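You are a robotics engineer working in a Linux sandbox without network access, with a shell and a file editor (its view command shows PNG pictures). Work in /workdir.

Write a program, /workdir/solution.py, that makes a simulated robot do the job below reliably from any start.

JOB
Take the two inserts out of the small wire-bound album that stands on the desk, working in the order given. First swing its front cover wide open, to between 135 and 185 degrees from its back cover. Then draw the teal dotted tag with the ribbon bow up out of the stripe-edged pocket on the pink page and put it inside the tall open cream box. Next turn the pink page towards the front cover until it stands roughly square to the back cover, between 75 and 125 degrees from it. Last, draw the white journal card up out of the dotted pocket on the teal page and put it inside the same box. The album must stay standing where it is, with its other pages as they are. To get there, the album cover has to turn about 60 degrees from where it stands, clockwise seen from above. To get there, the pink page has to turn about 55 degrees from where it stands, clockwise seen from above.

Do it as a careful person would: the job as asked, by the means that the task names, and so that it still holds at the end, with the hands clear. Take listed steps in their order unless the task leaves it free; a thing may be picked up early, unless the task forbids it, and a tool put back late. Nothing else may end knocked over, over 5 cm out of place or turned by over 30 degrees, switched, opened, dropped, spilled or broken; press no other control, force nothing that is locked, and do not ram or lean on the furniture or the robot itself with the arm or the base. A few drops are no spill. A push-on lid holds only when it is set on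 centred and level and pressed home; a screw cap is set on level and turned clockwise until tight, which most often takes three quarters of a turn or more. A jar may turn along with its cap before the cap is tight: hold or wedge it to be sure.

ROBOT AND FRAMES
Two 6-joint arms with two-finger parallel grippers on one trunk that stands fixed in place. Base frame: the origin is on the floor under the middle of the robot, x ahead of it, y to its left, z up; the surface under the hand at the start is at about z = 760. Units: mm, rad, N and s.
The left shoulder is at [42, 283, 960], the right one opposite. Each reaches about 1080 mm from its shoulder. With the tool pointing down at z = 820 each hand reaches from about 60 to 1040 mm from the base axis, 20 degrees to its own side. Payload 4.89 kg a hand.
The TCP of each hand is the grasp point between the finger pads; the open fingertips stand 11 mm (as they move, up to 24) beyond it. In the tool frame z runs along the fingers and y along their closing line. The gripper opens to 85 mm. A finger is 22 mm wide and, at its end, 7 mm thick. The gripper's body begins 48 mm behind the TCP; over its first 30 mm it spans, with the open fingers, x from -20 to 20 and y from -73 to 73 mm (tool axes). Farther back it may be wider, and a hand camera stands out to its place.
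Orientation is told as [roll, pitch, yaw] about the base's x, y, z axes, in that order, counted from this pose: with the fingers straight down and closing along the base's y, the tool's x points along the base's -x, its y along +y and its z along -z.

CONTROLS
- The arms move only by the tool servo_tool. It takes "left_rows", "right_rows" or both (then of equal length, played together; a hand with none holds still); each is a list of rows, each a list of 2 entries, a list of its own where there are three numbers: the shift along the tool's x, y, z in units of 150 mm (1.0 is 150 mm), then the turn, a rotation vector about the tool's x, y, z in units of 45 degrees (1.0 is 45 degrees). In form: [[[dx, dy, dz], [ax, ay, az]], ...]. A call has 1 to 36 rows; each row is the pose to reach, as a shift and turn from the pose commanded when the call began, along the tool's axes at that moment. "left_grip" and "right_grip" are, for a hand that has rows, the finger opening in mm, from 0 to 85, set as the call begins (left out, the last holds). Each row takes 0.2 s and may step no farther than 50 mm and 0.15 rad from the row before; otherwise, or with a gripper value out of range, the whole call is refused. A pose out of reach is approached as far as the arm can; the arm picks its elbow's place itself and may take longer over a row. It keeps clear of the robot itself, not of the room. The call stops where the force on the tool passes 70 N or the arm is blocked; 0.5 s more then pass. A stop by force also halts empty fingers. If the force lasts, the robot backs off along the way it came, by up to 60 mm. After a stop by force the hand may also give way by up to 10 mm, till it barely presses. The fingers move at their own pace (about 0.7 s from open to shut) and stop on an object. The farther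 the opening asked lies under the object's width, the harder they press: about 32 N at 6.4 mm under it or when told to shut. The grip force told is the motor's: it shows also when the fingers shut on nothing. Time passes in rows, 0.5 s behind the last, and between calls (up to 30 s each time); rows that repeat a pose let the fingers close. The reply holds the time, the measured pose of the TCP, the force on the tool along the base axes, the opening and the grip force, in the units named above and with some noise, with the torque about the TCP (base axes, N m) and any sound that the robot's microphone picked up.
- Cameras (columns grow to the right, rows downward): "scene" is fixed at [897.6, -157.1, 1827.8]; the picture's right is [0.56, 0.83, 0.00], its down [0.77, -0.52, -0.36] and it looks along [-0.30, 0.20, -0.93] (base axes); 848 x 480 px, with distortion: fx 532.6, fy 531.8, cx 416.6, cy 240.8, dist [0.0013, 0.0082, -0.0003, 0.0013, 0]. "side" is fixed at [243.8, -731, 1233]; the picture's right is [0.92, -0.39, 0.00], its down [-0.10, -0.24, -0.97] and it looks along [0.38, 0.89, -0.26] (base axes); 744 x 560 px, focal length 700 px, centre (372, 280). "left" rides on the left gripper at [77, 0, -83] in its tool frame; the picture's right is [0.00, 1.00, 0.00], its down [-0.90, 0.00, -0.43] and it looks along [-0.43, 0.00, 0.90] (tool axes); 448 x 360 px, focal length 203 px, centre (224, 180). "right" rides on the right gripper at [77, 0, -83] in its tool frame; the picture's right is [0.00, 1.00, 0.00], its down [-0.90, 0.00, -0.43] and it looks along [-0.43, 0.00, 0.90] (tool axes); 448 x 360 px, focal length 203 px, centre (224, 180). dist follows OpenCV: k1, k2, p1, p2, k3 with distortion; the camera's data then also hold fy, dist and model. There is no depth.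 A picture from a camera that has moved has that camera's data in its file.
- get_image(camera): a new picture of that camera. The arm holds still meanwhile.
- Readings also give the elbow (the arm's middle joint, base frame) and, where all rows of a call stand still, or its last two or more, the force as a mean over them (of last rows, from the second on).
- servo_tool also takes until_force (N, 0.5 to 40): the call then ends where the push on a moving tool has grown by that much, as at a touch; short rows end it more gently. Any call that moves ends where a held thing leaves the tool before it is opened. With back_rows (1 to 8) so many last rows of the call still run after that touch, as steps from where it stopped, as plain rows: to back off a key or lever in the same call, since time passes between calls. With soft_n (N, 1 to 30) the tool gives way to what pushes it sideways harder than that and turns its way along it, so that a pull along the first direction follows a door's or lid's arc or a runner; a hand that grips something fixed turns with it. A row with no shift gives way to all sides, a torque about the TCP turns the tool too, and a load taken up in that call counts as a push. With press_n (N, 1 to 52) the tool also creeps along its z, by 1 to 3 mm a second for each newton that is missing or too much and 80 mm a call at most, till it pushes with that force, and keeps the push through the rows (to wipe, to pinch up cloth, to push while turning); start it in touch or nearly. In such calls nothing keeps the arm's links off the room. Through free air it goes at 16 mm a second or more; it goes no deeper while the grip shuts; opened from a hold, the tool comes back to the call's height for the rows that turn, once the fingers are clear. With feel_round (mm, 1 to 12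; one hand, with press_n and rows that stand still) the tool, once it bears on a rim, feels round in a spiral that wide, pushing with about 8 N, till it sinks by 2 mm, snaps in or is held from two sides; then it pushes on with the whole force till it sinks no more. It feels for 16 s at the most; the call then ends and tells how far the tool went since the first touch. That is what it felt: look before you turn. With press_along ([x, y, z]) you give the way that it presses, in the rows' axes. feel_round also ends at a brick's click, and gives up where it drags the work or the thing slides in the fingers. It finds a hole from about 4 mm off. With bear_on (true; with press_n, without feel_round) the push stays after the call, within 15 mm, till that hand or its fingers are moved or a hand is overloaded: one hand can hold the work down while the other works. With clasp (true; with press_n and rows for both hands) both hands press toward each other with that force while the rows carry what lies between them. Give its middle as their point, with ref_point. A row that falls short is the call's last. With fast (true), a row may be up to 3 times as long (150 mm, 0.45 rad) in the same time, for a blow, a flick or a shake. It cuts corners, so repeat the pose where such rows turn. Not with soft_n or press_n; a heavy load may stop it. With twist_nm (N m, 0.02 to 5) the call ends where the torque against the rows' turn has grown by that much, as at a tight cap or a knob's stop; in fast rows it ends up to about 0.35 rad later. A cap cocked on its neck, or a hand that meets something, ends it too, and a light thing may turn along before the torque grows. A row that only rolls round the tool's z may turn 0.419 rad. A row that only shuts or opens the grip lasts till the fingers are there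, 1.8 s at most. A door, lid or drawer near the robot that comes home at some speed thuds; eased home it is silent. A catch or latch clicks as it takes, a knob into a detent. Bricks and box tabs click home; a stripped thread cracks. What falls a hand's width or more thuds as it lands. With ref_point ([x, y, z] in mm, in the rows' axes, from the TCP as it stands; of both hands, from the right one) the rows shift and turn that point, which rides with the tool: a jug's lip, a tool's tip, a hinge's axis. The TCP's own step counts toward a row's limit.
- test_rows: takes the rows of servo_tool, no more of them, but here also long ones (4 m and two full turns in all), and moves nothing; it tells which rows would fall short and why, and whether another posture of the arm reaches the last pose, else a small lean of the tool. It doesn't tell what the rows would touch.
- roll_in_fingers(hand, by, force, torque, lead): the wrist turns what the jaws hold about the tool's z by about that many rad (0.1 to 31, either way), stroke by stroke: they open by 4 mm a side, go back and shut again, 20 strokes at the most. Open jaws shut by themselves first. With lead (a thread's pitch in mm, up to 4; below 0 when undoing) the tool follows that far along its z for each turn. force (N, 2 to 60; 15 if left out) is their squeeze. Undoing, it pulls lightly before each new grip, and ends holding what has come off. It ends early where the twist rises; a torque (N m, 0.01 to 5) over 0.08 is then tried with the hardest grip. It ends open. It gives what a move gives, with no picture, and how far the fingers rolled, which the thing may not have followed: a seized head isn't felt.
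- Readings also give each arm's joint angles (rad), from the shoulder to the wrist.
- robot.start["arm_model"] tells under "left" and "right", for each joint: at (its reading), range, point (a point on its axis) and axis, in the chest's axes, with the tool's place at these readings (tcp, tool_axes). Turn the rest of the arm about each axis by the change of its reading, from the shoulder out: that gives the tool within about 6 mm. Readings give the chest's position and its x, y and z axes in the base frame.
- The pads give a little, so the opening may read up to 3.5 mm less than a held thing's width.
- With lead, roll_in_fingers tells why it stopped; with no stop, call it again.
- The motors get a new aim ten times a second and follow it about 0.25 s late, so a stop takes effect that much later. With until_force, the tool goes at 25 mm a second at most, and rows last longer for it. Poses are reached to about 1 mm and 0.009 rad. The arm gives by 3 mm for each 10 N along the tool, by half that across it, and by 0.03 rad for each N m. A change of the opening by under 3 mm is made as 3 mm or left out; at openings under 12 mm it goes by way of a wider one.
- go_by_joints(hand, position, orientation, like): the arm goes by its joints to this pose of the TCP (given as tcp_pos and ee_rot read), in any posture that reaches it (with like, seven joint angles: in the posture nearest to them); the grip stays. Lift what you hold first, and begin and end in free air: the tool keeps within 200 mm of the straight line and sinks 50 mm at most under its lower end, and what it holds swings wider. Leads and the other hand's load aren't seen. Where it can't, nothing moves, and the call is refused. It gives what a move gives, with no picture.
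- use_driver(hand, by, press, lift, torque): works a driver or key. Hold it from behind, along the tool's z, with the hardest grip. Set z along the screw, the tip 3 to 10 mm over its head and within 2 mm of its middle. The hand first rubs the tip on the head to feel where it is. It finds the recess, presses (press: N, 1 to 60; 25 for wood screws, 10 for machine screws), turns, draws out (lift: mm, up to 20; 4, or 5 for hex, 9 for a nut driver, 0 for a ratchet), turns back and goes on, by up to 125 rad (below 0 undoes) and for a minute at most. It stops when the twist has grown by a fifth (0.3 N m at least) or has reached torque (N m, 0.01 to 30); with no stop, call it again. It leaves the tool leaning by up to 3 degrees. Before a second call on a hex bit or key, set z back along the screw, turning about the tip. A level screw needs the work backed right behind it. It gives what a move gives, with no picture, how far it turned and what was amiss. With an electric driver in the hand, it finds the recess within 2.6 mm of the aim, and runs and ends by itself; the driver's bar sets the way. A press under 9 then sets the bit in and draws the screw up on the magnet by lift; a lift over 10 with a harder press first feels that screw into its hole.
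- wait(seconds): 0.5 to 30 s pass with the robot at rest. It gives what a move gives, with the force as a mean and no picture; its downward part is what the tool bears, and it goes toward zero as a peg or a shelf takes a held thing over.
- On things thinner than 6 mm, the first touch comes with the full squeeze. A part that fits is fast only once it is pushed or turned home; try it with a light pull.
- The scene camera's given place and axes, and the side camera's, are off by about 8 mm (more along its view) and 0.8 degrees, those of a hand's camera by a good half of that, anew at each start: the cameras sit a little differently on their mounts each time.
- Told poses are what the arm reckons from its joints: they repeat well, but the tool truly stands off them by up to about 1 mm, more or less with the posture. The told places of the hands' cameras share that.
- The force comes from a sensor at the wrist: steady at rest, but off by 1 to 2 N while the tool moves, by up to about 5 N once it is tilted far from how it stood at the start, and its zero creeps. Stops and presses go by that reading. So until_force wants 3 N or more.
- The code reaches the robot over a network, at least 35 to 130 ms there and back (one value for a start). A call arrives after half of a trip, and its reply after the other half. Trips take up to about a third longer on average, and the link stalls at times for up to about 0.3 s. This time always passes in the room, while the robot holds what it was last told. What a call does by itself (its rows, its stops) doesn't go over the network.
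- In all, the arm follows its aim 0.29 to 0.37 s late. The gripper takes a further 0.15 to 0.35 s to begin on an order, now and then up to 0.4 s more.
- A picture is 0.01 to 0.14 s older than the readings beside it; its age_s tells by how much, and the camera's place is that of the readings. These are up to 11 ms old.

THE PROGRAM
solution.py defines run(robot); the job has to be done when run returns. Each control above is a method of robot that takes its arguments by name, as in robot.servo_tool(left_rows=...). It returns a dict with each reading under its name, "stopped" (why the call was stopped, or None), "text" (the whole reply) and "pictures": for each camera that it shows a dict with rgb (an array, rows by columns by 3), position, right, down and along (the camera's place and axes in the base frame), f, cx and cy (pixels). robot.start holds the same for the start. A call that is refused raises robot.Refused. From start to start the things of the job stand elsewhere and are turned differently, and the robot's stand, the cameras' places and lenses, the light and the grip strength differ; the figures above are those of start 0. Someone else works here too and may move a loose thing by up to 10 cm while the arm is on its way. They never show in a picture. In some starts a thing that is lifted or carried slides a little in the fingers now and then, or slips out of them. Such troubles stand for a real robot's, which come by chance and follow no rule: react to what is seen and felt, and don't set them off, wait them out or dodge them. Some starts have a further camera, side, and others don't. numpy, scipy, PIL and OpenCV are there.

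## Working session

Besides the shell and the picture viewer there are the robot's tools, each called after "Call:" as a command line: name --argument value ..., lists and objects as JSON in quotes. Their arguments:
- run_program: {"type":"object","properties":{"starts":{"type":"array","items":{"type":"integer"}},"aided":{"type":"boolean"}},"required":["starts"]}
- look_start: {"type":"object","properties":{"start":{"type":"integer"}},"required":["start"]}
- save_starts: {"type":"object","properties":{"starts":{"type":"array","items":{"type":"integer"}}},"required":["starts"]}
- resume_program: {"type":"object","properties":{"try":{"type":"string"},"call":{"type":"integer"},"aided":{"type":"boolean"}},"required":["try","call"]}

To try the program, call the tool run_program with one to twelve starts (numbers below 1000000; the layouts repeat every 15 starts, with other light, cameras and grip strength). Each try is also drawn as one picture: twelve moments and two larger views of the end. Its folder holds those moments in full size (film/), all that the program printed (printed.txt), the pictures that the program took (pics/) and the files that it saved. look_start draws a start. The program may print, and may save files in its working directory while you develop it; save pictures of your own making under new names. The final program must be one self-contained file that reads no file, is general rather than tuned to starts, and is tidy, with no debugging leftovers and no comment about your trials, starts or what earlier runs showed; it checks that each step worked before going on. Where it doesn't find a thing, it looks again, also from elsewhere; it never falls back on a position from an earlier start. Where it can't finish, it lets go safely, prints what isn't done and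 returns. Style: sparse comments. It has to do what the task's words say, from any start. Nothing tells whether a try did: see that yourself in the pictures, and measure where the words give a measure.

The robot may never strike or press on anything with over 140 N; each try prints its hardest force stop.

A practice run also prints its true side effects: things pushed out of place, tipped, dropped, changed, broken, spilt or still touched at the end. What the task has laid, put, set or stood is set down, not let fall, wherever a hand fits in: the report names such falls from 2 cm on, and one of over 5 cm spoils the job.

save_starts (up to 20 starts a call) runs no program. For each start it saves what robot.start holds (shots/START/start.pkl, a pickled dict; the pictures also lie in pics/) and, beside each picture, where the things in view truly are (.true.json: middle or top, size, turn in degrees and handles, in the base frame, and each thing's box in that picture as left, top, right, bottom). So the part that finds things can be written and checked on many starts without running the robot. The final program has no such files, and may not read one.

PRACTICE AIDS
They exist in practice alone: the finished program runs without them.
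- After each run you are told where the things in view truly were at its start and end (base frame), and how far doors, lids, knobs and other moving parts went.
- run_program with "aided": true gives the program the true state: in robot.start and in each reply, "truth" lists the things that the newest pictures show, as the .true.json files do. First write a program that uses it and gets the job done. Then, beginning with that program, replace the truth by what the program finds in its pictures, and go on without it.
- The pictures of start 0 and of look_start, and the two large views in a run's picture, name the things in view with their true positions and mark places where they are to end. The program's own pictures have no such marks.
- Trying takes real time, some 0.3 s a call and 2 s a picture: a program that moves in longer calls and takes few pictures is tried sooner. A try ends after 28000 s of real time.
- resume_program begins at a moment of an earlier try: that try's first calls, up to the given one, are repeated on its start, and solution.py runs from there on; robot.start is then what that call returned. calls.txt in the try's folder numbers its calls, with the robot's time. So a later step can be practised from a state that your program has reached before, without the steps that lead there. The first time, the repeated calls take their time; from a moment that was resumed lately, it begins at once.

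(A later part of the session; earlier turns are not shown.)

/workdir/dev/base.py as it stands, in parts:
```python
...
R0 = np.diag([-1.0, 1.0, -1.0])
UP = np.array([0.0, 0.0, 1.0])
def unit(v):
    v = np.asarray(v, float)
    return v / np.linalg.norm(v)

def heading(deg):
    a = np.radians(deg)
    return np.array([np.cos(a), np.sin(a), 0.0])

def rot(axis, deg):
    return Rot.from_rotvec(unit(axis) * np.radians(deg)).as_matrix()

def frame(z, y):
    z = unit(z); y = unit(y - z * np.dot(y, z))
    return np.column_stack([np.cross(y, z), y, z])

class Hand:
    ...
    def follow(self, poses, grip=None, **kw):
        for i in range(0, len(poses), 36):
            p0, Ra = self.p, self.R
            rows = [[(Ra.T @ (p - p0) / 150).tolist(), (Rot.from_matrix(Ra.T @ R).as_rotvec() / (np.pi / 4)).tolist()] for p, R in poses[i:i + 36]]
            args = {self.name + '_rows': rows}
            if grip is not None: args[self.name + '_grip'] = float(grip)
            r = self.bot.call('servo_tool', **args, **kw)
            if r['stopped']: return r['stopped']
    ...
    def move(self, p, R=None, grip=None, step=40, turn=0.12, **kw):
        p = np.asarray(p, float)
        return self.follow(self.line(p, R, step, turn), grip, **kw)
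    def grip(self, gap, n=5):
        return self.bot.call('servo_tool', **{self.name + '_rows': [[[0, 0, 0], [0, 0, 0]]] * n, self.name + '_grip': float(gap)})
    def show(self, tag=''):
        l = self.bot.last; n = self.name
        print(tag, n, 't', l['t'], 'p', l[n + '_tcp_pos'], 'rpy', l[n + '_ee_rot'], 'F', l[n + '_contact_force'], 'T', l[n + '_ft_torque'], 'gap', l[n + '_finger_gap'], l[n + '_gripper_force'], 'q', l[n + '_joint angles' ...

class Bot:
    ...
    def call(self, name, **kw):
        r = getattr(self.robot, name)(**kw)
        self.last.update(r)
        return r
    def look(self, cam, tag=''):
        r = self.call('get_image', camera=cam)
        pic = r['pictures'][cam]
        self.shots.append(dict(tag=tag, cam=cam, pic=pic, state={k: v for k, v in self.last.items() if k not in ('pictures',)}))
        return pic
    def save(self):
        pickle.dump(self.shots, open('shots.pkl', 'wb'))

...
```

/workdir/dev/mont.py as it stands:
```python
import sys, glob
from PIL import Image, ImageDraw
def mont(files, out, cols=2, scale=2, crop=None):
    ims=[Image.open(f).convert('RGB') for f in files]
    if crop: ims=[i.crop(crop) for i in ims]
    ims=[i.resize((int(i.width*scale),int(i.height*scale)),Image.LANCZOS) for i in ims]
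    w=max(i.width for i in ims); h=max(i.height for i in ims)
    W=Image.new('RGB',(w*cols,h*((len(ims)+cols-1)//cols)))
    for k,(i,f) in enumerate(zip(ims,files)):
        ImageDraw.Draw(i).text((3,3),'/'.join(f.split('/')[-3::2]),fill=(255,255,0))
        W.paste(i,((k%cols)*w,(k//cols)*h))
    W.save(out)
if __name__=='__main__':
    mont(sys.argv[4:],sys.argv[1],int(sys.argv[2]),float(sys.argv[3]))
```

View /workdir/pics/m.png

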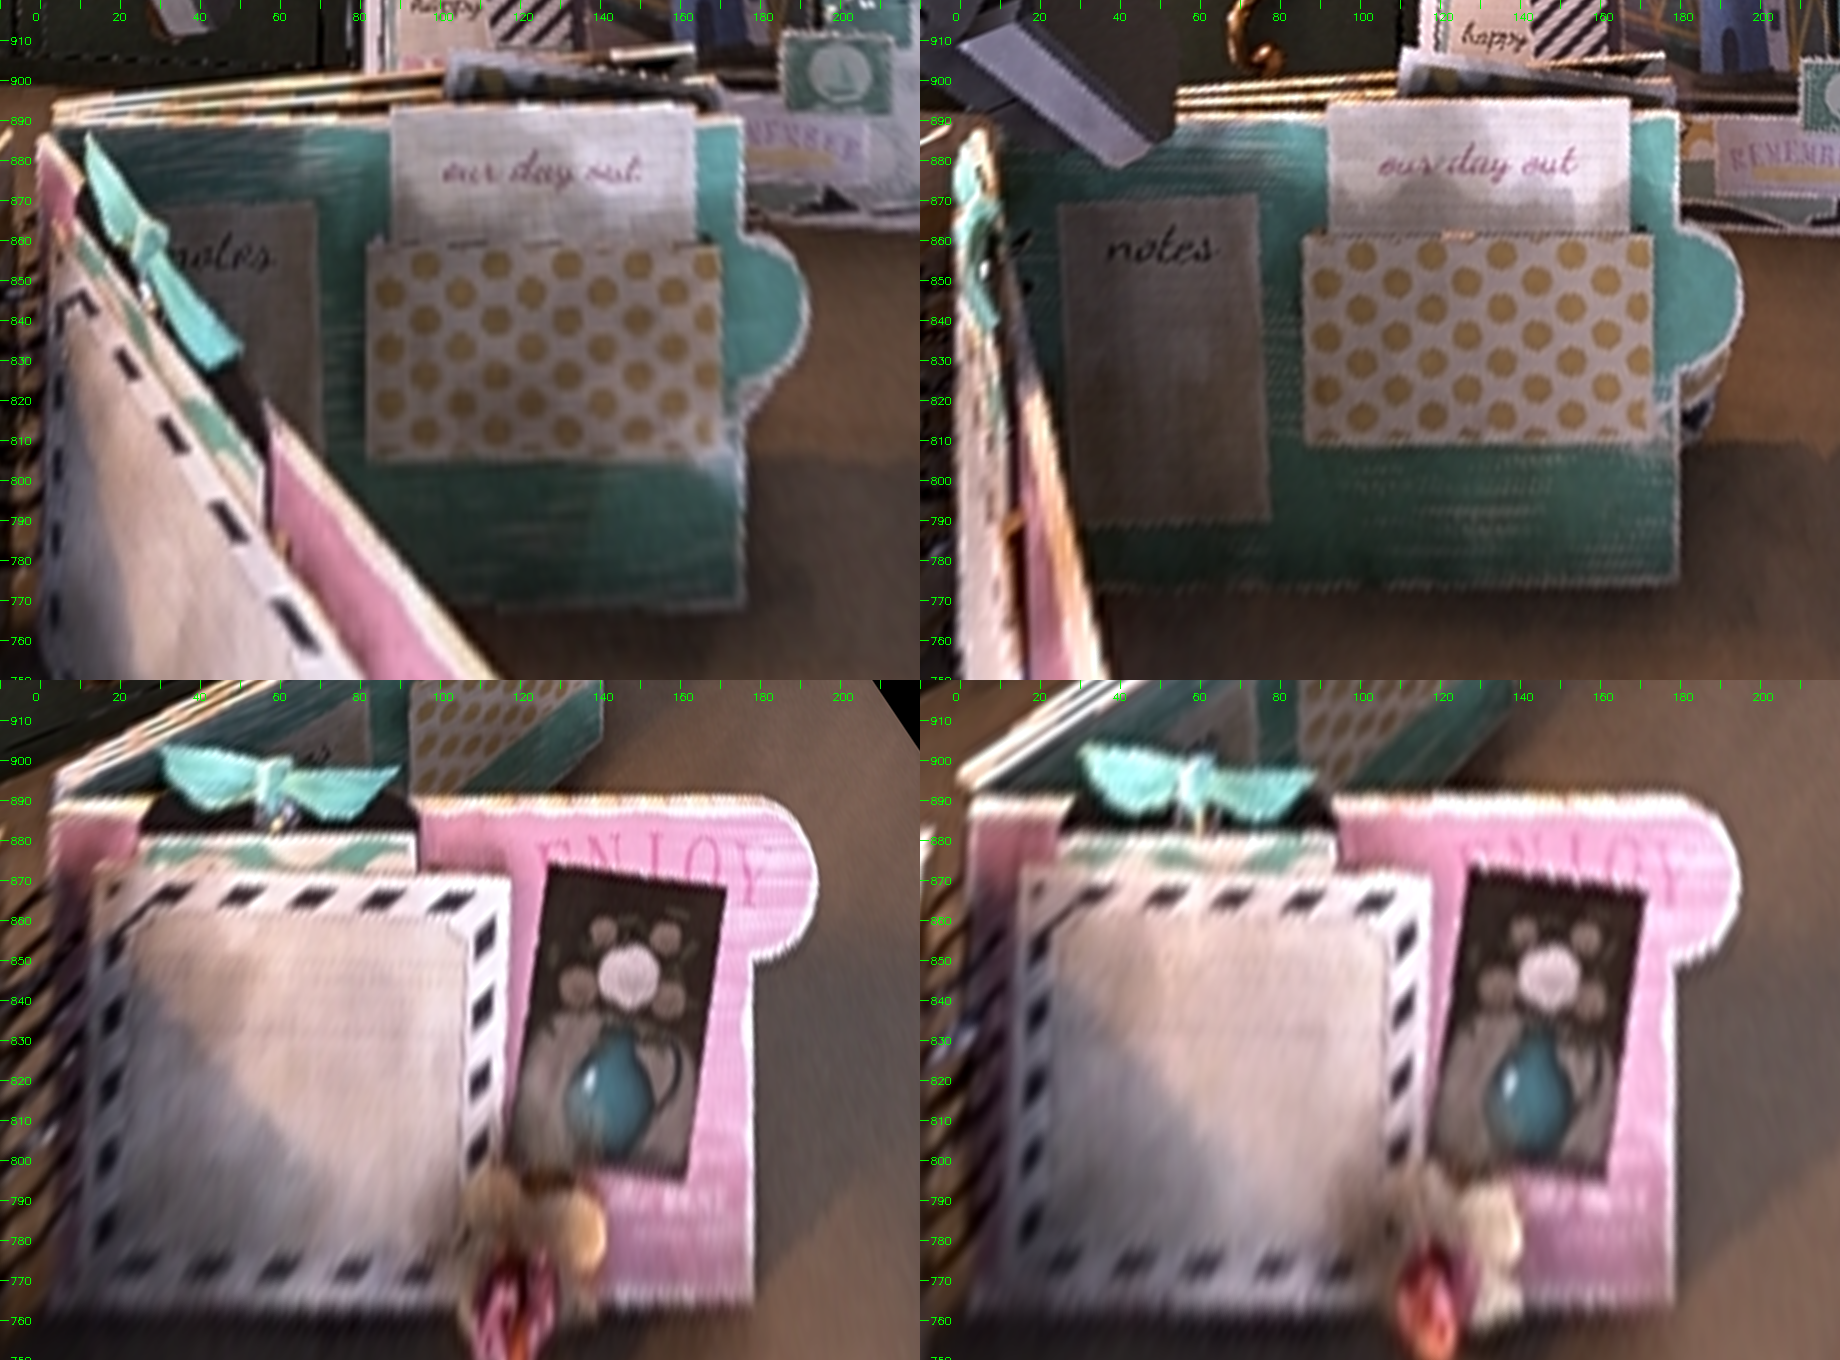

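```bash
cd /workdir; cat >> dev/base.py <<'E'

def stretch(name, p, R):
    """Distance from the shoulder to the wrist's first joint (817 with a straight elbow)."""
    side = 1 if name == 'left' else -1
    w = p - 242 * R[:, 2] - np.array([60, 420 * side, 960.0])
    a = np.arctan2(w[1], w[0]) + side * np.arcsin(min(1, 134 / np.hypot(w[0], w[1])))
    v = np.array([-np.sin(a), np.cos(a), 0])
    return np.linalg.norm(w + side * 134 * v - 100 * unit(np.cross(R[:, 2], v)))

def truth(b, name):
    return [t for t in b.last['truth'] if t['name'] == name][0]

def over(ang, lean=0, flip=False, pitch=0):
    """Tool axes over a leaf that runs along ang; lean tips the wrist outward, pitch to the leaf's front."""
    u, n = heading(ang), heading(ang - 90)
    R = frame(-UP, n)
    if np.dot(R[:, 0], u) < 0: R = R @ np.diag([-1.0, -1, 1])
    if flip: R = R @ np.diag([-1.0, -1, 1])
    return rot(u, pitch) @ rot(np.cross(UP, u), lean) @ R
E
cat > dev/e2.py <<'E'
def run(robot):
    b = Bot(robot)
    L, Rr = b.left, b.right
    piv = np.array(truth(b, 'album cover')['pivot']); piv[2] = 0
    for g in (0, 16):
        L.move([650, 280, 800], R0, grip=g); L.grip(g)
        L.move([650, 280, 770], step=3, until_force=3); L.show('desk'); b.call('wait', seconds=0.5); L.show('  ')
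        L.move([650, 280, 800])
    L.move([650, 280, 950], grip=0)
    p = piv + 150 * heading(180) + 5 * heading(90)
    L.move(p + 930 * UP, over(180)); L.grip(0)
    L.move(p + 890 * UP, step=3, until_force=3); L.show('cover'); b.call('wait', seconds=0.5); L.show('  ')
    L.move(p + 930 * UP, grip=16); L.grip(16); b.look('left')
    L.move(p + 885 * UP, step=15); L.show(); b.look('left')
    for a0 in (180, 165, 150, 135):
        L.follow([(piv + 150 * heading(a) + 5 * heading(a - 90) + 885 * UP, over(a)) for a in np.linspace(a0, a0 - 15, 6)[1:]]); L.show()
    b.look('left')
    L.move(L.p + 60 * UP); b.look('left'); print(truth(b, 'album cover'))
    L.move([600, 330, 1100], R0)
    u = heading(235)
    p = piv + 150 * u
    R = over(235, 0)
    Rr.move([650, -120, 1080], R, grip=0)
    Rr.move(p + 930 * UP, R); Rr.show(); b.look('right')
    Rr.move(p + 890 * UP, step=3, until_force=3); Rr.show('pink'); b.call('wait', seconds=0.5); Rr.show('  ')
    Rr.move(p + 950 * UP)
    R = over(235, 15)
    p = piv + 62 * u + 2.5 * heading(145)
    Rr.move(p + 930 * UP - 24 * R[:, 2], R, grip=20); Rr.grip(20); Rr.show(); b.look('right')
    b.save()
E
cat dev/base.py dev/e2.py > solution.py; python3 - <<'E'
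import sys; sys.path.insert(0,'dev')
from base import *
print(over(235,15)[:,2], over(274,0,pitch=10)[:,2])
print(stretch('left',np.array([513.2,226.1,1212.4]),R0), np.hypot(374.8,494.7))
for piv in ([978,130,0],[928,180,0],[928,130,0],[928,80,0],[878,180,0],[878,80,0],[978,180,0],[978,80,0]):
    piv=np.array(piv,float); print(piv)
    for arm in ('left','right'):
        print(' tag',arm,[(l,int(stretch(arm,piv+62*heading(235)+950*UP-24*over(235,l)[:,2],over(235,l)))) for l in (-30,-15,0,15,30,45)])
    for arm,s,sg in (('left',103,-1),('right',156,1)):
        for pi in (0,5,10,15,20):
            print(' card',arm,pi,[(l*sg,int(stretch(arm,piv+s*heading(273.5)+886*UP-24*over(273.5,l*sg,pitch=pi)[:,2],over(273.5,l*sg,pitch=pi)))) for l in (0,15,30,45,60)])
E
```

```text
[ 0.14845251  0.21201215 -0.96592583] [ 0.17322518  0.01211308 -0.98480775]
620.1514735808195 620.6473475332026
[978. 130.   0.]
 tag left [(-30, 915), (-15, 894), (0, 874), (15, 856), (30, 840), (45, 826)]
 tag right [(-30, 1071), (-15, 1007), (0, 940), (15, 874), (30, 814), (45, 766)]
 card left 0 [(0, 915), (-15, 884), (-30, 855), (-45, 832), (-60, 817)]
 card left 5 [(0, 893), (-15, 862), (-30, 836), (-45, 817), (-60, 807)]
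 card left 10 [(0, 872), (-15, 842), (-30, 818), (-45, 803), (-60, 798)]
 card left 15 [(0, 851), (-15, 822), (-30, 800), (-45, 789), (-60, 789)]
 card left 20 [(0, 831), (-15, 803), (-30, 784), (-45, 776), (-60, 782)]
 card right 0 [(0, 919), (15, 896), (30, 875), (45, 859), (60, 848)]
 card right 5 [(0, 896), (15, 873), (30, 855), (45, 842), (60, 836)]
 card right 10 [(0, 873), (15, 851), (30, 835), (45, 826), (60, 825)]
 card right 15 [(0, 851), (15, 830), (30, 816), (45, 811), (60, 814)]
 card right 20 [(0, 830), (15, 810), (30, 798), (45, 797), (60, 805)]
[928. 180.   0.]
 tag left [(-30, 858), (-15, 835), (0, 812), (15, 792), (30, 773), (45, 758)]
 tag right [(-30, 1059), (-15, 993), (0, 924), (15, 856), (30, 794), (45, 745)]
 card left 0 [(0, 851), (-15, 821), (-30, 795), (-45, 773), (-60, 759)]
 card left 5 [(0, 829), (-15, 800), (-30, 775), (-45, 757), (-60, 748)]
 card left 10 [(0, 807), (-15, 778), (-30, 756), (-45, 742), (-60, 737)]
 card left 15 [(0, 786), (-15, 758), (-30, 738), (-45, 728), (-60, 728)]
 card left 20 [(0, 765), (-15, 739), (-30, 721), (-45, 714), (-60, 720)]
 card right 0 [(0, 895), (15, 867), (30, 842), (45, 822), (60, 809)]
 card right 5 [(0, 872), (15, 845), (30, 822), (45, 806), (60, 797)]
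 card right 10 [(0, 850), (15, 824), (30, 803), (45, 791), (60, 787)]
 card right 15 [(0, 829), (15, 803), (30, 785), (45, 776), (60, 778)]
 card right 20 [(0, 809), (15, 784), (30, 768), (45, 763), (60, 769)]
[928. 130.   0.]
 tag left [(-30, 867), (-15, 848), (0, 829), (15, 812), (30, 797), (45, 785)]
 tag right [(-30, 1030), (-15, 966), (0, 898), (15, 831), (30, 770), (45, 721)]
 card left 0 [(0, 870), (-15, 837), (-30, 808), (-45, 784), (-60, 767)]
 card left 5 [(0, 848), (-15, 816), (-30, 789), (-45, 768), (-60, 757)]
 card left 10 [(0, 827), (-15, 795), (-30, 770), (-45, 754), (-60, 748)]
 card left 15 [(0, 806), (-15, 776), (-30, 753), (-45, 740), (-60, 740)]
 card left 20 [(0, 787), (-15, 757), (-30, 736), (-45, 728), (-60, 732)]
 card right 0 [(0, 874), (15, 849), (30, 827), (45, 810), (60, 799)]
 card right 5 [(0, 850), (15, 826), (30, 807), (45, 793), (60, 786)]
 card right 10 [(0, 828), (15, 805), (30, 787), (45, 777), (60, 775)]
 card right 15 [(0, 806), (15, 784), (30, 768), (45, 762), (60, 765)]
 card right 20 [(0, 785), (15, 764), (30, 751), (45, 748), (60, 755)]
[928.  80.   0.]
 tag left [(-30, 879), (-15, 863), (0, 849), (15, 835), (30, 824), (45, 814)]
 tag right [(-30, 1003), (-15, 940), (0, 874), (15, 809), (30, 748), (45, 700)]
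 card left 0 [(0, 891), (-15, 855), (-30, 823), (-45, 797), (-60, 779)]
 card left 5 [(0, 870), (-15, 835), (-30, 805), (-45, 782), (-60, 770)]
 card left 10 [(0, 849), (-15, 815), (-30, 787), (-45, 768), (-60, 762)]
 card left 15 [(0, 829), (-15, 796), (-30, 770), (-45, 756), (-60, 755)]
 card left 20 [(0, 810), (-15, 778), (-30, 754), (-45, 744), (-60, 748)]
 card right 0 [(0, 854), (15, 833), (30, 815), (45, 801), (60, 793)]
 card right 5 [(0, 831), (15, 810), (30, 794), (45, 783), (60, 779)]
 card right 10 [(0, 808), (15, 788), (30, 774), (45, 767), (60, 767)]
 card right 15 [(0, 786), (15, 766), (30, 754), (45, 751), (60, 755)]
 card right 20 [(0, 765), (15, 746), (30, 736), (45, 736), (60, 745)]
[878. 180.   0.]
 tag left [(-30, 811), (-15, 788), (0, 767), (15, 748), (30, 730), (45, 716)]
 tag right [(-30, 1020), (-15, 953), (0, 884), (15, 815), (30, 752), (45, 702)]
 card left 0 [(0, 805), (-15, 774), (-30, 747), (-45, 724), (-60, 709)]
 card left 5 [(0, 783), (-15, 753), (-30, 727), (-45, 708), (-60, 697)]
 card left 10 [(0, 761), (-15, 732), (-30, 708), (-45, 693), (-60, 687)]
 card left 15 [(0, 740), (-15, 711), (-30, 690), (-45, 678), (-60, 678)]
 card left 20 [(0, 720), (-15, 692), (-30, 673), (-45, 665), (-60, 670)]
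 card right 0 [(0, 851), (15, 822), (30, 795), (45, 774), (60, 760)]
 card right 5 [(0, 829), (15, 800), (30, 776), (45, 758), (60, 748)]
 card right 10 [(0, 807), (15, 779), (30, 757), (45, 743), (60, 738)]
 card right 15 [(0, 786), (15, 758), (30, 738), (45, 728), (60, 729)]
 card right 20 [(0, 765), (15, 739), (30, 721), (45, 715), (60, 721)]
[878.  80.   0.]
 tag left [(-30, 833), (-15, 818), (0, 806), (15, 794), (30, 784), (45, 775)]
 tag right [(-30, 963), (-15, 899), (0, 832), (15, 765), (30, 704), (45, 654)]
 card left 0 [(0, 848), (-15, 810), (-30, 776), (-45, 749), (-60, 731)]
 card left 5 [(0, 827), (-15, 790), (-30, 758), (-45, 734), (-60, 722)]
 card left 10 [(0, 806), (-15, 770), (-30, 741), (-45, 721), (-60, 713)]
 card left 15 [(0, 786), (-15, 751), (-30, 724), (-45, 708), (-60, 706)]
 card left 20 [(0, 767), (-15, 733), (-30, 708), (-45, 696), (-60, 699)]
 card right 0 [(0, 809), (15, 786), (30, 767), (45, 752), (60, 743)]
 card right 5 [(0, 785), (15, 763), (30, 746), (45, 734), (60, 730)]
 card right 10 [(0, 763), (15, 741), (30, 726), (45, 717), (60, 717)]
 card right 15 [(0, 740), (15, 719), (30, 706), (45, 701), (60, 705)]
 card right 20 [(0, 719), (15, 699), (30, 688), (45, 686), (60, 695)]
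[978. 180.   0.]
 tag left [(-30, 906), (-15, 881), (0, 858), (15, 836), (30, 816), (45, 800)]
 tag right [(-30, 1098), (-15, 1033), (0, 965), (15, 898), (30, 837), (45, 789)]
 card left 0 [(0, 897), (-15, 869), (-30, 843), (-45, 823), (-60, 809)]
 card left 5 [(0, 874), (-15, 847), (-30, 824), (-45, 807), (-60, 798)]
 card left 10 [(0, 852), (-15, 825), (-30, 805), (-45, 791), (-60, 787)]
 card left 15 [(0, 831), (-15, 805), (-30, 786), (-45, 777), (-60, 778)]
 card left 20 [(0, 811), (-15, 786), (-30, 769), (-45, 764), (-60, 770)]
 card right 0 [(0, 939), (15, 913), (30, 889), (45, 871), (60, 858)]
 card right 5 [(0, 916), (15, 891), (30, 869), (45, 854), (60, 846)]
 card right 10 [(0, 894), (15, 869), (30, 850), (45, 839), (60, 836)]
 card right 15 [(0, 873), (15, 849), (30, 832), (45, 824), (60, 826)]
 card right 20 [(0, 852), (15, 829), (30, 815), (45, 811), (60, 818)]
[978.  80.   0.]
 tag left [(-30, 926), (-15, 909), (0, 893), (15, 878), (30, 865), (45, 854)]
 tag right [(-30, 1045), (-15, 982), (0, 917), (15, 853), (30, 793), (45, 746)]
 card left 0 [(0, 935), (-15, 901), (-30, 870), (-45, 845), (-60, 828)]
 card left 5 [(0, 914), (-15, 880), (-30, 852), (-45, 830), (-60, 819)]
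 card left 10 [(0, 893), (-15, 860), (-30, 834), (-45, 817), (-60, 811)]
 card left 15 [(0, 873), (-15, 841), (-30, 817), (-45, 804), (-60, 803)]
 card left 20 [(0, 854), (-15, 823), (-30, 801), (-45, 792), (-60, 797)]
 card right 0 [(0, 900), (15, 881), (30, 863), (45, 850), (60, 843)]
 card right 5 [(0, 877), (15, 858), (30, 842), (45, 833), (60, 829)]
 card right 10 [(0, 854), (15, 835), (30, 822), (45, 816), (60, 817)]
 card right 15 [(0, 832), (15, 814), (30, 803), (45, 800), (60, 806)]
 card right 20 [(0, 811), (15, 793), (30, 785), (45, 785), (60, 795)]
```

Call:
run_program --starts '[0]' --aided true

```text
start 0: the program ran to its end; ended at 54 s after 37 calls; force stops 0; side effects: none; picture: runs/003_start0/film.png
truly, at the start (base frame, mm): album cover middle [826.0, 135.0, 822.0], turned to 100.0 degrees (shut 0.0, open 194.0); dotted tag middle [890.0, 81.0, 840.0], turned -125.0 degrees; photo box middle [521.0, -136.0, 848.0], turned 136.0 degrees; pink page middle [875.0, 56.0, 820.0], turned to 45.0 degrees (shut 0.0, open 186.0); journal card middle [937.0, 1.0, 848.0], turned -86.0 degrees
truly, at the end (base frame, mm): album cover middle [877.0, 218.0, 822.0], turned to 158.0 degrees (shut 0.0, open 194.0); dotted tag middle [889.0, 80.0, 840.0], turned -125.0 degrees; photo box middle [521.0, -136.0, 848.0], turned 136.0 degrees; pink page middle [874.0, 55.0, 820.0], turned to 45.1 degrees (shut 0.0, open 186.0); journal card middle [937.0, 1.0, 848.0], turned -86.0 degrees; teal page middle [937.0, 31.0, 823.0], turned to 6.4 degrees (shut 0.0, open 182.0); gold dotted page middle [946.0, 33.0, 826.0], turned to 2.6 degrees (shut 0.0, open 178.0); scrapbook album middle [944.0, 37.0, 822.0], turned -90.0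 degrees; scrapbook layout middle [1055.0, -85.0, 913.0], turned -90.0 degrees; twine drawer middle [1221.0, 11.0, 908.0], slid to 0.0 (shut 0.0, open 240.0); clips drawer middle [1221.0, 11.0, 1009.0], slid to -0.0 (shut 0.0, open 240.0); pencil middle [1150.0, 80.0, 1194.0], turned -84.0 degrees; purple drawer middle [1221.0, 173.0, 908.0], slid to 0.0 (shut 0.0, open 240.0); yellow drawer middle [1221.0, 173.0, 1009.0], slid to 0.0 (shut 0.0, open 240.0); metal table lamp middle [950.0, 434.0, 1081.0], turned -90.0 degrees; lamp button middle [926.0, 393.0, 789.0], slid to -0.0 (shut 0.0, open 4.0)
truly, parts that move: album cover turns from 0 (shut) to 194 (open) degrees: 100 at the start, 100 to 158 on the way, 158 at the end; pink page turns from 0 (shut) to 186 (open) degrees: 45 at the start, 45 to 45.1 on the way, 45.1 at the end; lamp button slides from 0 (shut) to 4 (open) mm: -0 at the start, -0 to -0 on the way, -0 at the end; teal page turns from 0 (shut) to 182 (open) degrees: 6.8 at the start, 6.4 to 6.8 on the way, 6.4 at the end; gold dotted page turns from 0 (shut) to 178 (open) degrees: 3.2 at the start, 2.6 to 3.2 on the way, 2.6 at the end; purple drawer slides from 0 (shut) to 240 (open) mm: 0 at the start, 0 to 0 on the way, 0 at the end; white drawer slides from 0 (shut) to 240 (open) mm: 0 at the start, 0 to 0 on the way, 0 at the end; yellow drawer slides from 0 (shut) to 240 (open) mm: 0 at the start, 0 to 0 on the way, 0 at the end
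0, 1.834, 2.402, 1.574, 0.01] stop None
cover left t 24.5 p [777.9, 135.7, 907.9] rpy [0.0, 0.0, 0.0] F [0.9, -0.4, 0.2] T [0.06, 0.08, 0.02] gap 0.0 22.3 q [0.202, 0.745, 0.0, 1.145, 1.89, 1.571, 0.204] stop stopped in row 10 (left hand): the force on the tool changed by as much as was asked; the commanded pose now lies on the row's line, as far along as the tool got
   left t 25.6 p [777.9, 135.7, 907.9] rpy [0.0, 0.0, 0.0] F [0.8, -0.4, 0.0] T [0.05, 0.09, 0.02] gap 0.0 21.9 q [0.202, 0.745, 0.0, 1.145, 1.89, 1.571, 0.204] stop None
 left t 30.6 p [778.1, 135.2, 884.8] rpy [0.0, 0.0, 0.0] F [0.6, -0.1, 0.2] T [0.01, 0.07, 0.01] gap 15.8 0.0 q [0.202, 0.764, 0.0, 1.169, 1.936, 1.571, 0.204] stop None
 left t 32.5 p [784.3, 174.1, 884.7] rpy [-0.001, 0.0, -0.258] F [0.4, -0.5, -0.4] T [-0.02, 0.02, 0.02] gap 15.8 0.1 q [0.15, 0.747, 0.0, 1.204, 1.951, 1.569, -0.106] stop None
 left t 34.3 p [801.1, 208.5, 885.2] rpy [0.0, 0.0, -0.527] F [-0.7, -0.1, -1.3] T [0.05, -0.03, -0.01] gap 15.8 0.0 q [0.103, 0.759, 0.0, 1.178, 1.937, 1.571, -0.424] stop None
 left t 36.1 p [825.1, 240.5, 885.4] rpy [-0.002, 0.0, -0.784] F [0.8, -0.7, -0.9] T [0.06, 0.11, 0.01] gap 15.8 0.3 q [0.059, 0.799, 0.0, 1.107, 1.904, 1.569, -0.724] stop None
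 left t 37.8 p [857.3, 261.6, 885.2] rpy [0.004, 0.003, -1.046] F [0.2, -0.8, 0.3] T [0.08, 0.02, 0.0] gap 15.8 0.2 q [0.031, 0.869, 0.0, 0.979, 1.848, 1.576, -1.014] stop None
{'name': 'album cover', 'centre': [877.0, 218.0, 822.0], 'handles': [[827.0, 297.0, 865.0]], 'moves': 'turns', 'axis': [0.0, 0.0, -1.0], 'pivot': [927.0, 129.0, 822.0], 'now': 157.9, 'shut_open': [0.0, 194.0]}
 right t 46.3 p [841.8, 7.2, 931.2] rpy [0.0, 0.001, 0.956] F [-0.2, 0.0, 0.0] T [0.01, -0.03, 0.0] gap 0.0 25.9 q [0.349, 1.171, 0.0, 0.279, 1.45, 1.571, -0.607] stop None
pink right t 49.0 p [841.9, 6.9, 909.5] rpy [0.0, -0.001, 0.956] F [-0.2, 0.5, 0.1] T [-0.01, 0.0, 0.05] gap 0.0 21.6 q [0.349, 1.155, 0.0, 0.365, 1.522, 1.571, -0.607] stop stopped in row 10 (right hand): the force on the tool changed by as much as was asked; the commanded pose now lies on the row's line, as far along as the tool got
   right t 50.1 p [841.9, 6.8, 909.6] rpy [0.0, -0.001, 0.956] F [0.2, 0.6, -0.3] T [-0.04, 0.05, 0.02] gap 0.0 21.6 q [0.349, 1.155, 0.0, 0.363, 1.52, 1.571, -0.607] stop None
 right t 54.2 p [864.8, 44.3, 950.7] rpy [0.0, -0.149, 0.955] F [-0.4, 0.6, -0.3] T [-0.07, -0.07, -0.02] gap 20.2 0.0 q [0.356, 1.288, 0.0, 0.028, 1.438, 1.487, -0.593] stop None
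```

```bash
cd /workdir; cut -c1-150 runs/003_start0/printed.txt | head -8;  P=runs/003_start0/pics; ls $P/*.png;  python3 dev/mont.py pics/m.png 3 1.4 $(ls $P/*.png | grep -v 000_)
```

```text
desk left t 7.0 p [649.8, 280.1, 783.4] rpy [-0.002, 0.0, 0.0] F [0.7, -0.1, 1.4] T [-0.01, 0.08, 0.01] gap 0.0 25.1 q [0.009, 0.571, 0.0, 1.841, 2.41
   left t 8.1 p [649.7, 280.1, 783.4] rpy [-0.002, -0.002, 0.0] F [0.2, 0.1, 1.0] T [-0.04, 0.01, 0.0] gap 0.0 25.6 q [0.009, 0.571, 0.0, 1.841, 2.414
desk left t 14.7 p [649.9, 280.2, 783.5] rpy [0.001, 0.005, 0.0] F [0.1, 0.0, 1.3] T [-0.02, 0.01, 0.01] gap 15.8 0.0 q [0.01, 0.572, 0.0, 1.834, 2.40
   left t 15.8 p [649.9, 280.1, 783.5] rpy [0.003, 0.005, 0.0] F [0.2, -0.1, 0.1] T [0.0, 0.0, 0.01] gap 15.8 0.2 q [0.01, 0.572, 0.0, 1.834, 2.402, 1
cover left t 24.5 p [777.9, 135.7, 907.9] rpy [0.0, 0.0, 0.0] F [0.9, -0.4, 0.2] T [0.06, 0.08, 0.02] gap 0.0 22.3 q [0.202, 0.745, 0.0, 1.145, 1.89, 
   left t 25.6 p [777.9, 135.7, 907.9] rpy [0.0, 0.0, 0.0] F [0.8, -0.4, 0.0] T [0.05, 0.09, 0.02] gap 0.0 21.9 q [0.202, 0.745, 0.0, 1.145, 1.89, 1.5
 left t 30.6 p [778.1, 135.2, 884.8] rpy [0.0, 0.0, 0.0] F [0.6, -0.1, 0.2] T [0.01, 0.07, 0.01] gap 15.8 0.0 q [0.202, 0.764, 0.0, 1.169, 1.936, 1.57
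 left t 32.5 p [784.3, 174.1, 884.7] rpy [-0.001, 0.0, -0.258] F [0.4, -0.5, -0.4] T [-0.02, 0.02, 0.02] gap 15.8 0.1 q [0.15, 0.747, 0.0, 1.204, 1.95
runs/003_start0/pics/000_left.png
runs/003_start0/pics/000_right.png
runs/003_start0/pics/000_scene.png
runs/003_start0/pics/000_side.png
runs/003_start0/pics/022_left.png
runs/003_start0/pics/025_left.png
runs/003_start0/pics/031_left.png
runs/003_start0/pics/033_left.png
runs/003_start0/pics/038_right.png
runs/003_start0/pics/046_right.png
```

View /workdir/pics/m.png

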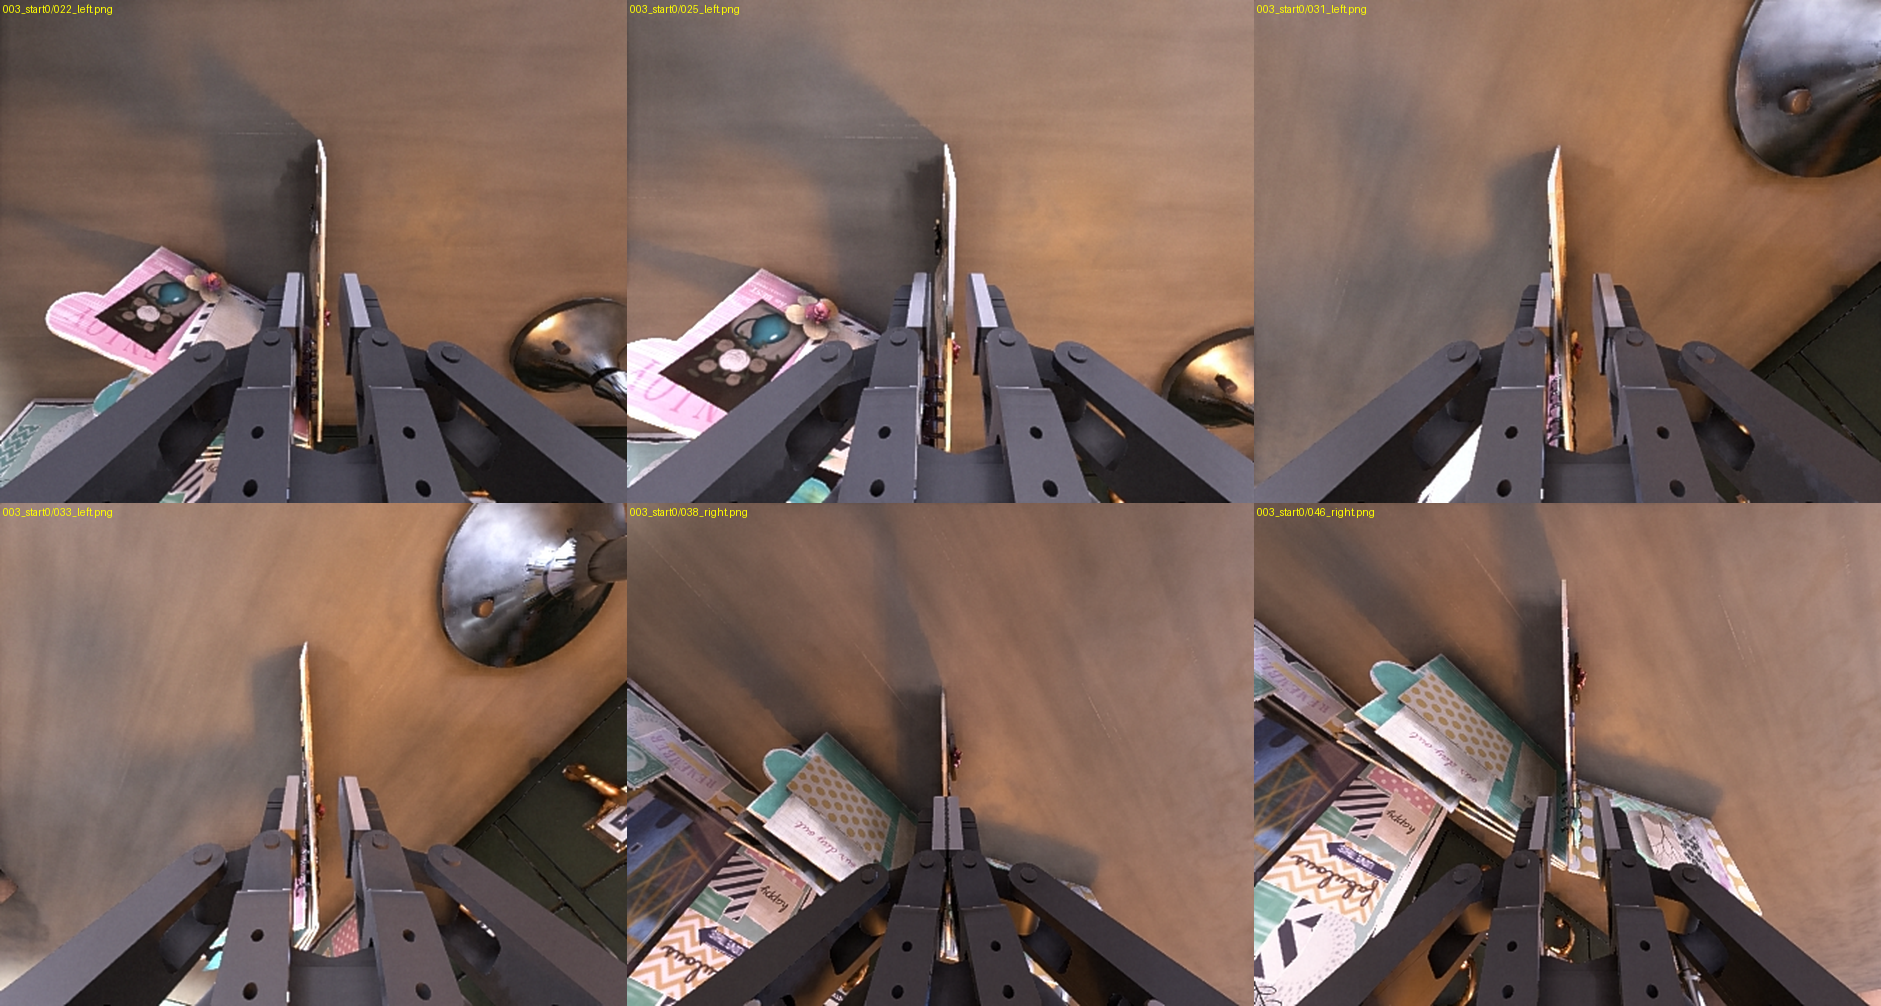

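View /workdir/runs/003_start0/film.png

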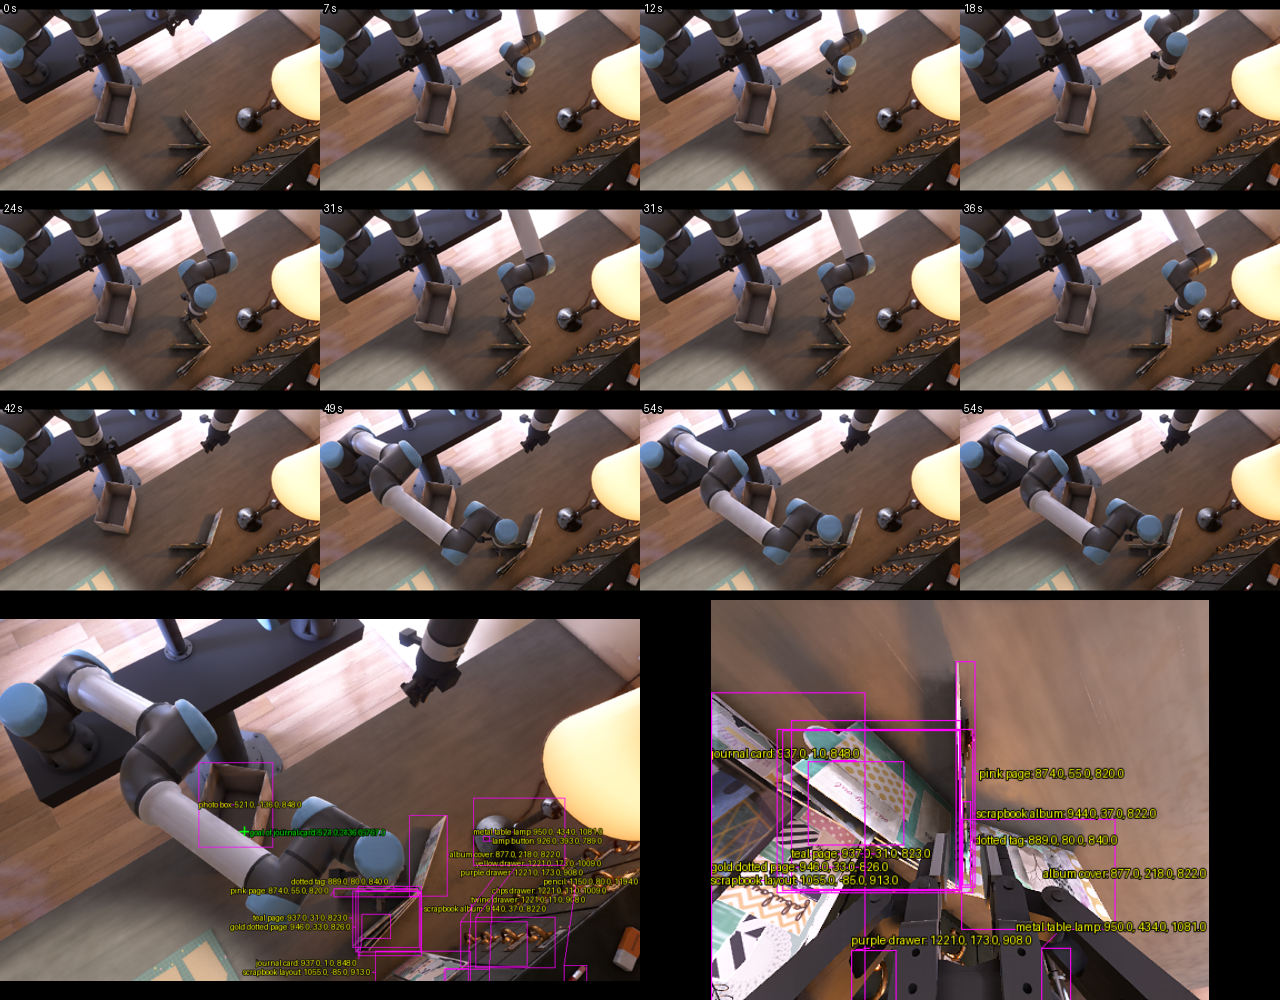

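```bash
cd /workdir; cat > dev/e3.py <<'E'
def probe(b, L, p, R, name, z0=925, z1=898):
    L.move(p + 945 * UP, R)
    L.move(p + z0 * UP, R)
    s = L.move(p + z1 * UP, step=2, until_force=3); z = L.p[2]
    if s:
        L.follow([(L.p, L.R)] * 12, press_n=2.0)
    print(name, 'stop', bool(s), 'tip', round(z - 23.4, 1), round(L.p[2] - 23.4, 1), L.force, L.p)
    L.move(p + 945 * UP, R)

def run(robot):
    b = Bot(robot)
    L, Rr = b.left, b.right
    piv = np.array(truth(b, 'album cover')['pivot']); piv[2] = 0
    L.move([650, 280, 950], R0, grip=0)
    L.move([650, 280, 800]); L.move([650, 280, 770], step=2, until_force=3); z = L.p[2]
    L.follow([(L.p, L.R)] * 12, press_n=2.0); print('desk', z, L.p, L.force)
    L.move([650, 280, 950])
    probe(b, L, piv + 150 * heading(180) + 5 * heading(90), over(180), 'cover')
    probe(b, L, piv + 140 * heading(235), over(235), 'pink')
    probe(b, L, piv + 62 * heading(235) + 3 * heading(145), over(235), 'tag', z0=935)
    probe(b, L, piv + 85 * heading(235) + 3 * heading(145), over(235), 'tag85', z0=935)
    L.move(piv + 50 * heading(273.2) + 960 * UP, over(235))
    probe(b, L, piv + 50 * heading(273.2) + 5 * heading(183), over(273.2), 'teal')
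    probe(b, L, piv + 105 * heading(273.2) + 5 * heading(183), over(273.2), 'card')
    probe(b, L, piv + 112 * heading(276.8) - 5 * heading(187), over(273.2, pitch=0), 'photo')
    b.look('left')
    b.save()
E
cat dev/base.py dev/e3.py > solution.py
```

```text
(no output)
```

Call:
run_program --starts '[8]' --aided true

```text
start 8: the program ran to its end; ended at 74 s after 41 calls; force stops 0; side effects: none; picture: runs/004_start8/film.png
truly, at the start (base frame, mm): album cover middle [776.0, 185.0, 822.0], turned to 100.0 degrees (shut 0.0, open 194.0); dotted tag middle [840.0, 131.0, 840.0], turned -125.0 degrees; photo box middle [640.0, -17.0, 848.0], turned -49.0 degrees; pink page middle [825.0, 106.0, 820.0], turned to 45.0 degrees (shut 0.0, open 186.0); journal card middle [887.0, 51.0, 848.0], turned -86.0 degrees
truly, at the end (base frame, mm): album cover middle [757.0, 185.0, 822.0], turned to 108.6 degrees (shut 0.0, open 194.0); dotted tag middle [832.0, 118.0, 840.0], turned -112.0 degrees; photo box middle [640.0, -17.0, 848.0], turned -49.0 degrees; pink page middle [823.0, 91.0, 820.0], turned to 38.8 degrees (shut 0.0, open 186.0); journal card middle [896.0, 52.0, 848.0], turned -74.0 degrees; gold dotted page middle [892.0, 83.0, 826.0], turned to 0.1 degrees (shut 0.0, open 178.0); teal page middle [889.0, 81.0, 823.0], turned to 0.2 degrees (shut 0.0, open 182.0); scrapbook album middle [886.0, 86.0, 822.0], turned -84.0 degrees; scrapbook layout middle [1005.0, -35.0, 913.0], turned -90.0 degrees; twine drawer middle [1171.0, 61.0, 908.0], slid to 0.0 (shut 0.0, open 240.0); clips drawer middle [1171.0, 61.0, 1009.0], slid to -0.0 (shut 0.0, open 240.0); tickets drawer middle [1171.0, 61.0, 808.0], slid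 to 0.0 (shut 0.0, open 240.0); purple drawer middle [1171.0, 223.0, 908.0], slid to 0.0 (shut 0.0, open 240.0); yellow drawer middle [1171.0, 223.0, 1009.0], slid to 0.0 (shut 0.0, open 240.0); gold drawer middle [1171.0, 61.0, 1109.0], slid to 0.0 (shut 0.0, open 240.0); brads drawer middle [1171.0, -102.0, 1009.0], slid to -0.0 (shut 0.0, open 240.0)
truly, parts that move: album cover turns from 0 (shut) to 194 (open) degrees: 100 at the start, 100 to 108.6 on the way, 108.6 at the end; pink page turns from 0 (shut) to 186 (open) degrees: 45 at the start, 38.8 to 45 on the way, 38.8 at the end; lamp button slides from 0 (shut) to 4 (open) mm: -0 at the start, -0 to -0 on the way, -0 at the end; teal page turns from 0 (shut) to 182 (open) degrees: 6.8 at the start, 0.1 to 6.8 on the way, 0.2 at the end; gold dotted page turns from 0 (shut) to 178 (open) degrees: 3.2 at the start, 0.1 to 3.2 on the way, 0.1 at the end; purple drawer slides from 0 (shut) to 240 (open) mm: 0 at the start, 0 to 0 on the way, 0 at the end; yellow drawer slides from 0 (shut) to 240 (open) mm: 0 at the start, 0 to 0 on the way, 0 at the end; twine drawer slides from 0 (shut) to 240 (open) mm: 0 at the start, 0 to 0 on the way, 0 at the end
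desk 783.9 [650.3 279.7 783.9] [-0.6  0.3  2.9]
cover stop True tip 885.0 884.9 [-0.5  0.5  2.6] [728.  185.4 908.3]
pink stop False tip 874.1 874.1 [-0.2  0.2  0.1] [797.7  65.5 897.5]
tag stop True tip 904.2 904.0 [-0.1  0.8  2.1] [840.6 130.9 927.4]
tag85 stop True tip 900.0 900.0 [-0.4  0.   1. ] [826.6 111.5 923.4]
teal stop True tip 885.4 885.4 [0.7 0.2 2.6] [876.  129.9 908.8]
card stop True tip 884.4 884.3 [ 0.1 -0.1  2.1] [879.2  74.9 907.7]
photo stop True tip 898.5 898.4 [ 0.6 -0.5  2.5] [891.4  71.2 921.8]
```

```bash
cd /workdir; ls runs/004_start8/film; cat runs/004_start8/calls.txt | tr '\n' ';'; python3 -c "
import sys; sys.path.insert(0,'dev')
from mont import mont; import glob
mont(sorted(glob.glob('runs/004_start8/film/*.png')),'pics/m.png',4,1.6,(300,60,580,300))"
```

```text
00_0s.png
01_7s.png
02_13s.png
03_20s.png
04_28s.png
05_36s.png
06_46s.png
07_52s.png
08_57s.png
09_64s.png
10_69s.png
11_74s.png
1 2.5 s servo_tool;2 4.0 s servo_tool;3 7.0 s servo_tool;4 10.1 s servo_tool;5 11.8 s servo_tool;6 13.3 s servo_tool;7 14.3 s servo_tool;8 17.0 s servo_tool;9 20.1 s servo_tool;10 21.0 s servo_tool;11 23.4 s servo_tool;12 24.3 s servo_tool;13 28.0 s servo_tool;14 29.1 s servo_tool;15 30.2 s servo_tool;16 31.1 s servo_tool;17 32.9 s servo_tool;18 36.1 s servo_tool;19 37.0 s servo_tool;20 37.9 s servo_tool;21 38.8 s servo_tool;22 41.1 s servo_tool;23 44.2 s servo_tool;24 45.1 s servo_tool;25 46.2 s servo_tool;26 48.1 s servo_tool;27 49.1 s servo_tool;28 52.0 s servo_tool;29 55.3 s servo_tool;30 56.2 s servo_tool;31 57.3 s servo_tool;32 58.2 s servo_tool;33 61.0 s servo_tool;34 64.2 s servo_tool;35 65.1 s servo_tool;36 66.1 s servo_tool;37 67.0 s servo_tool;38 69.4 s servo_tool;39 72.5 s servo_tool;40 73.4 s servo_tool;41 73.5 s get_image;
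```

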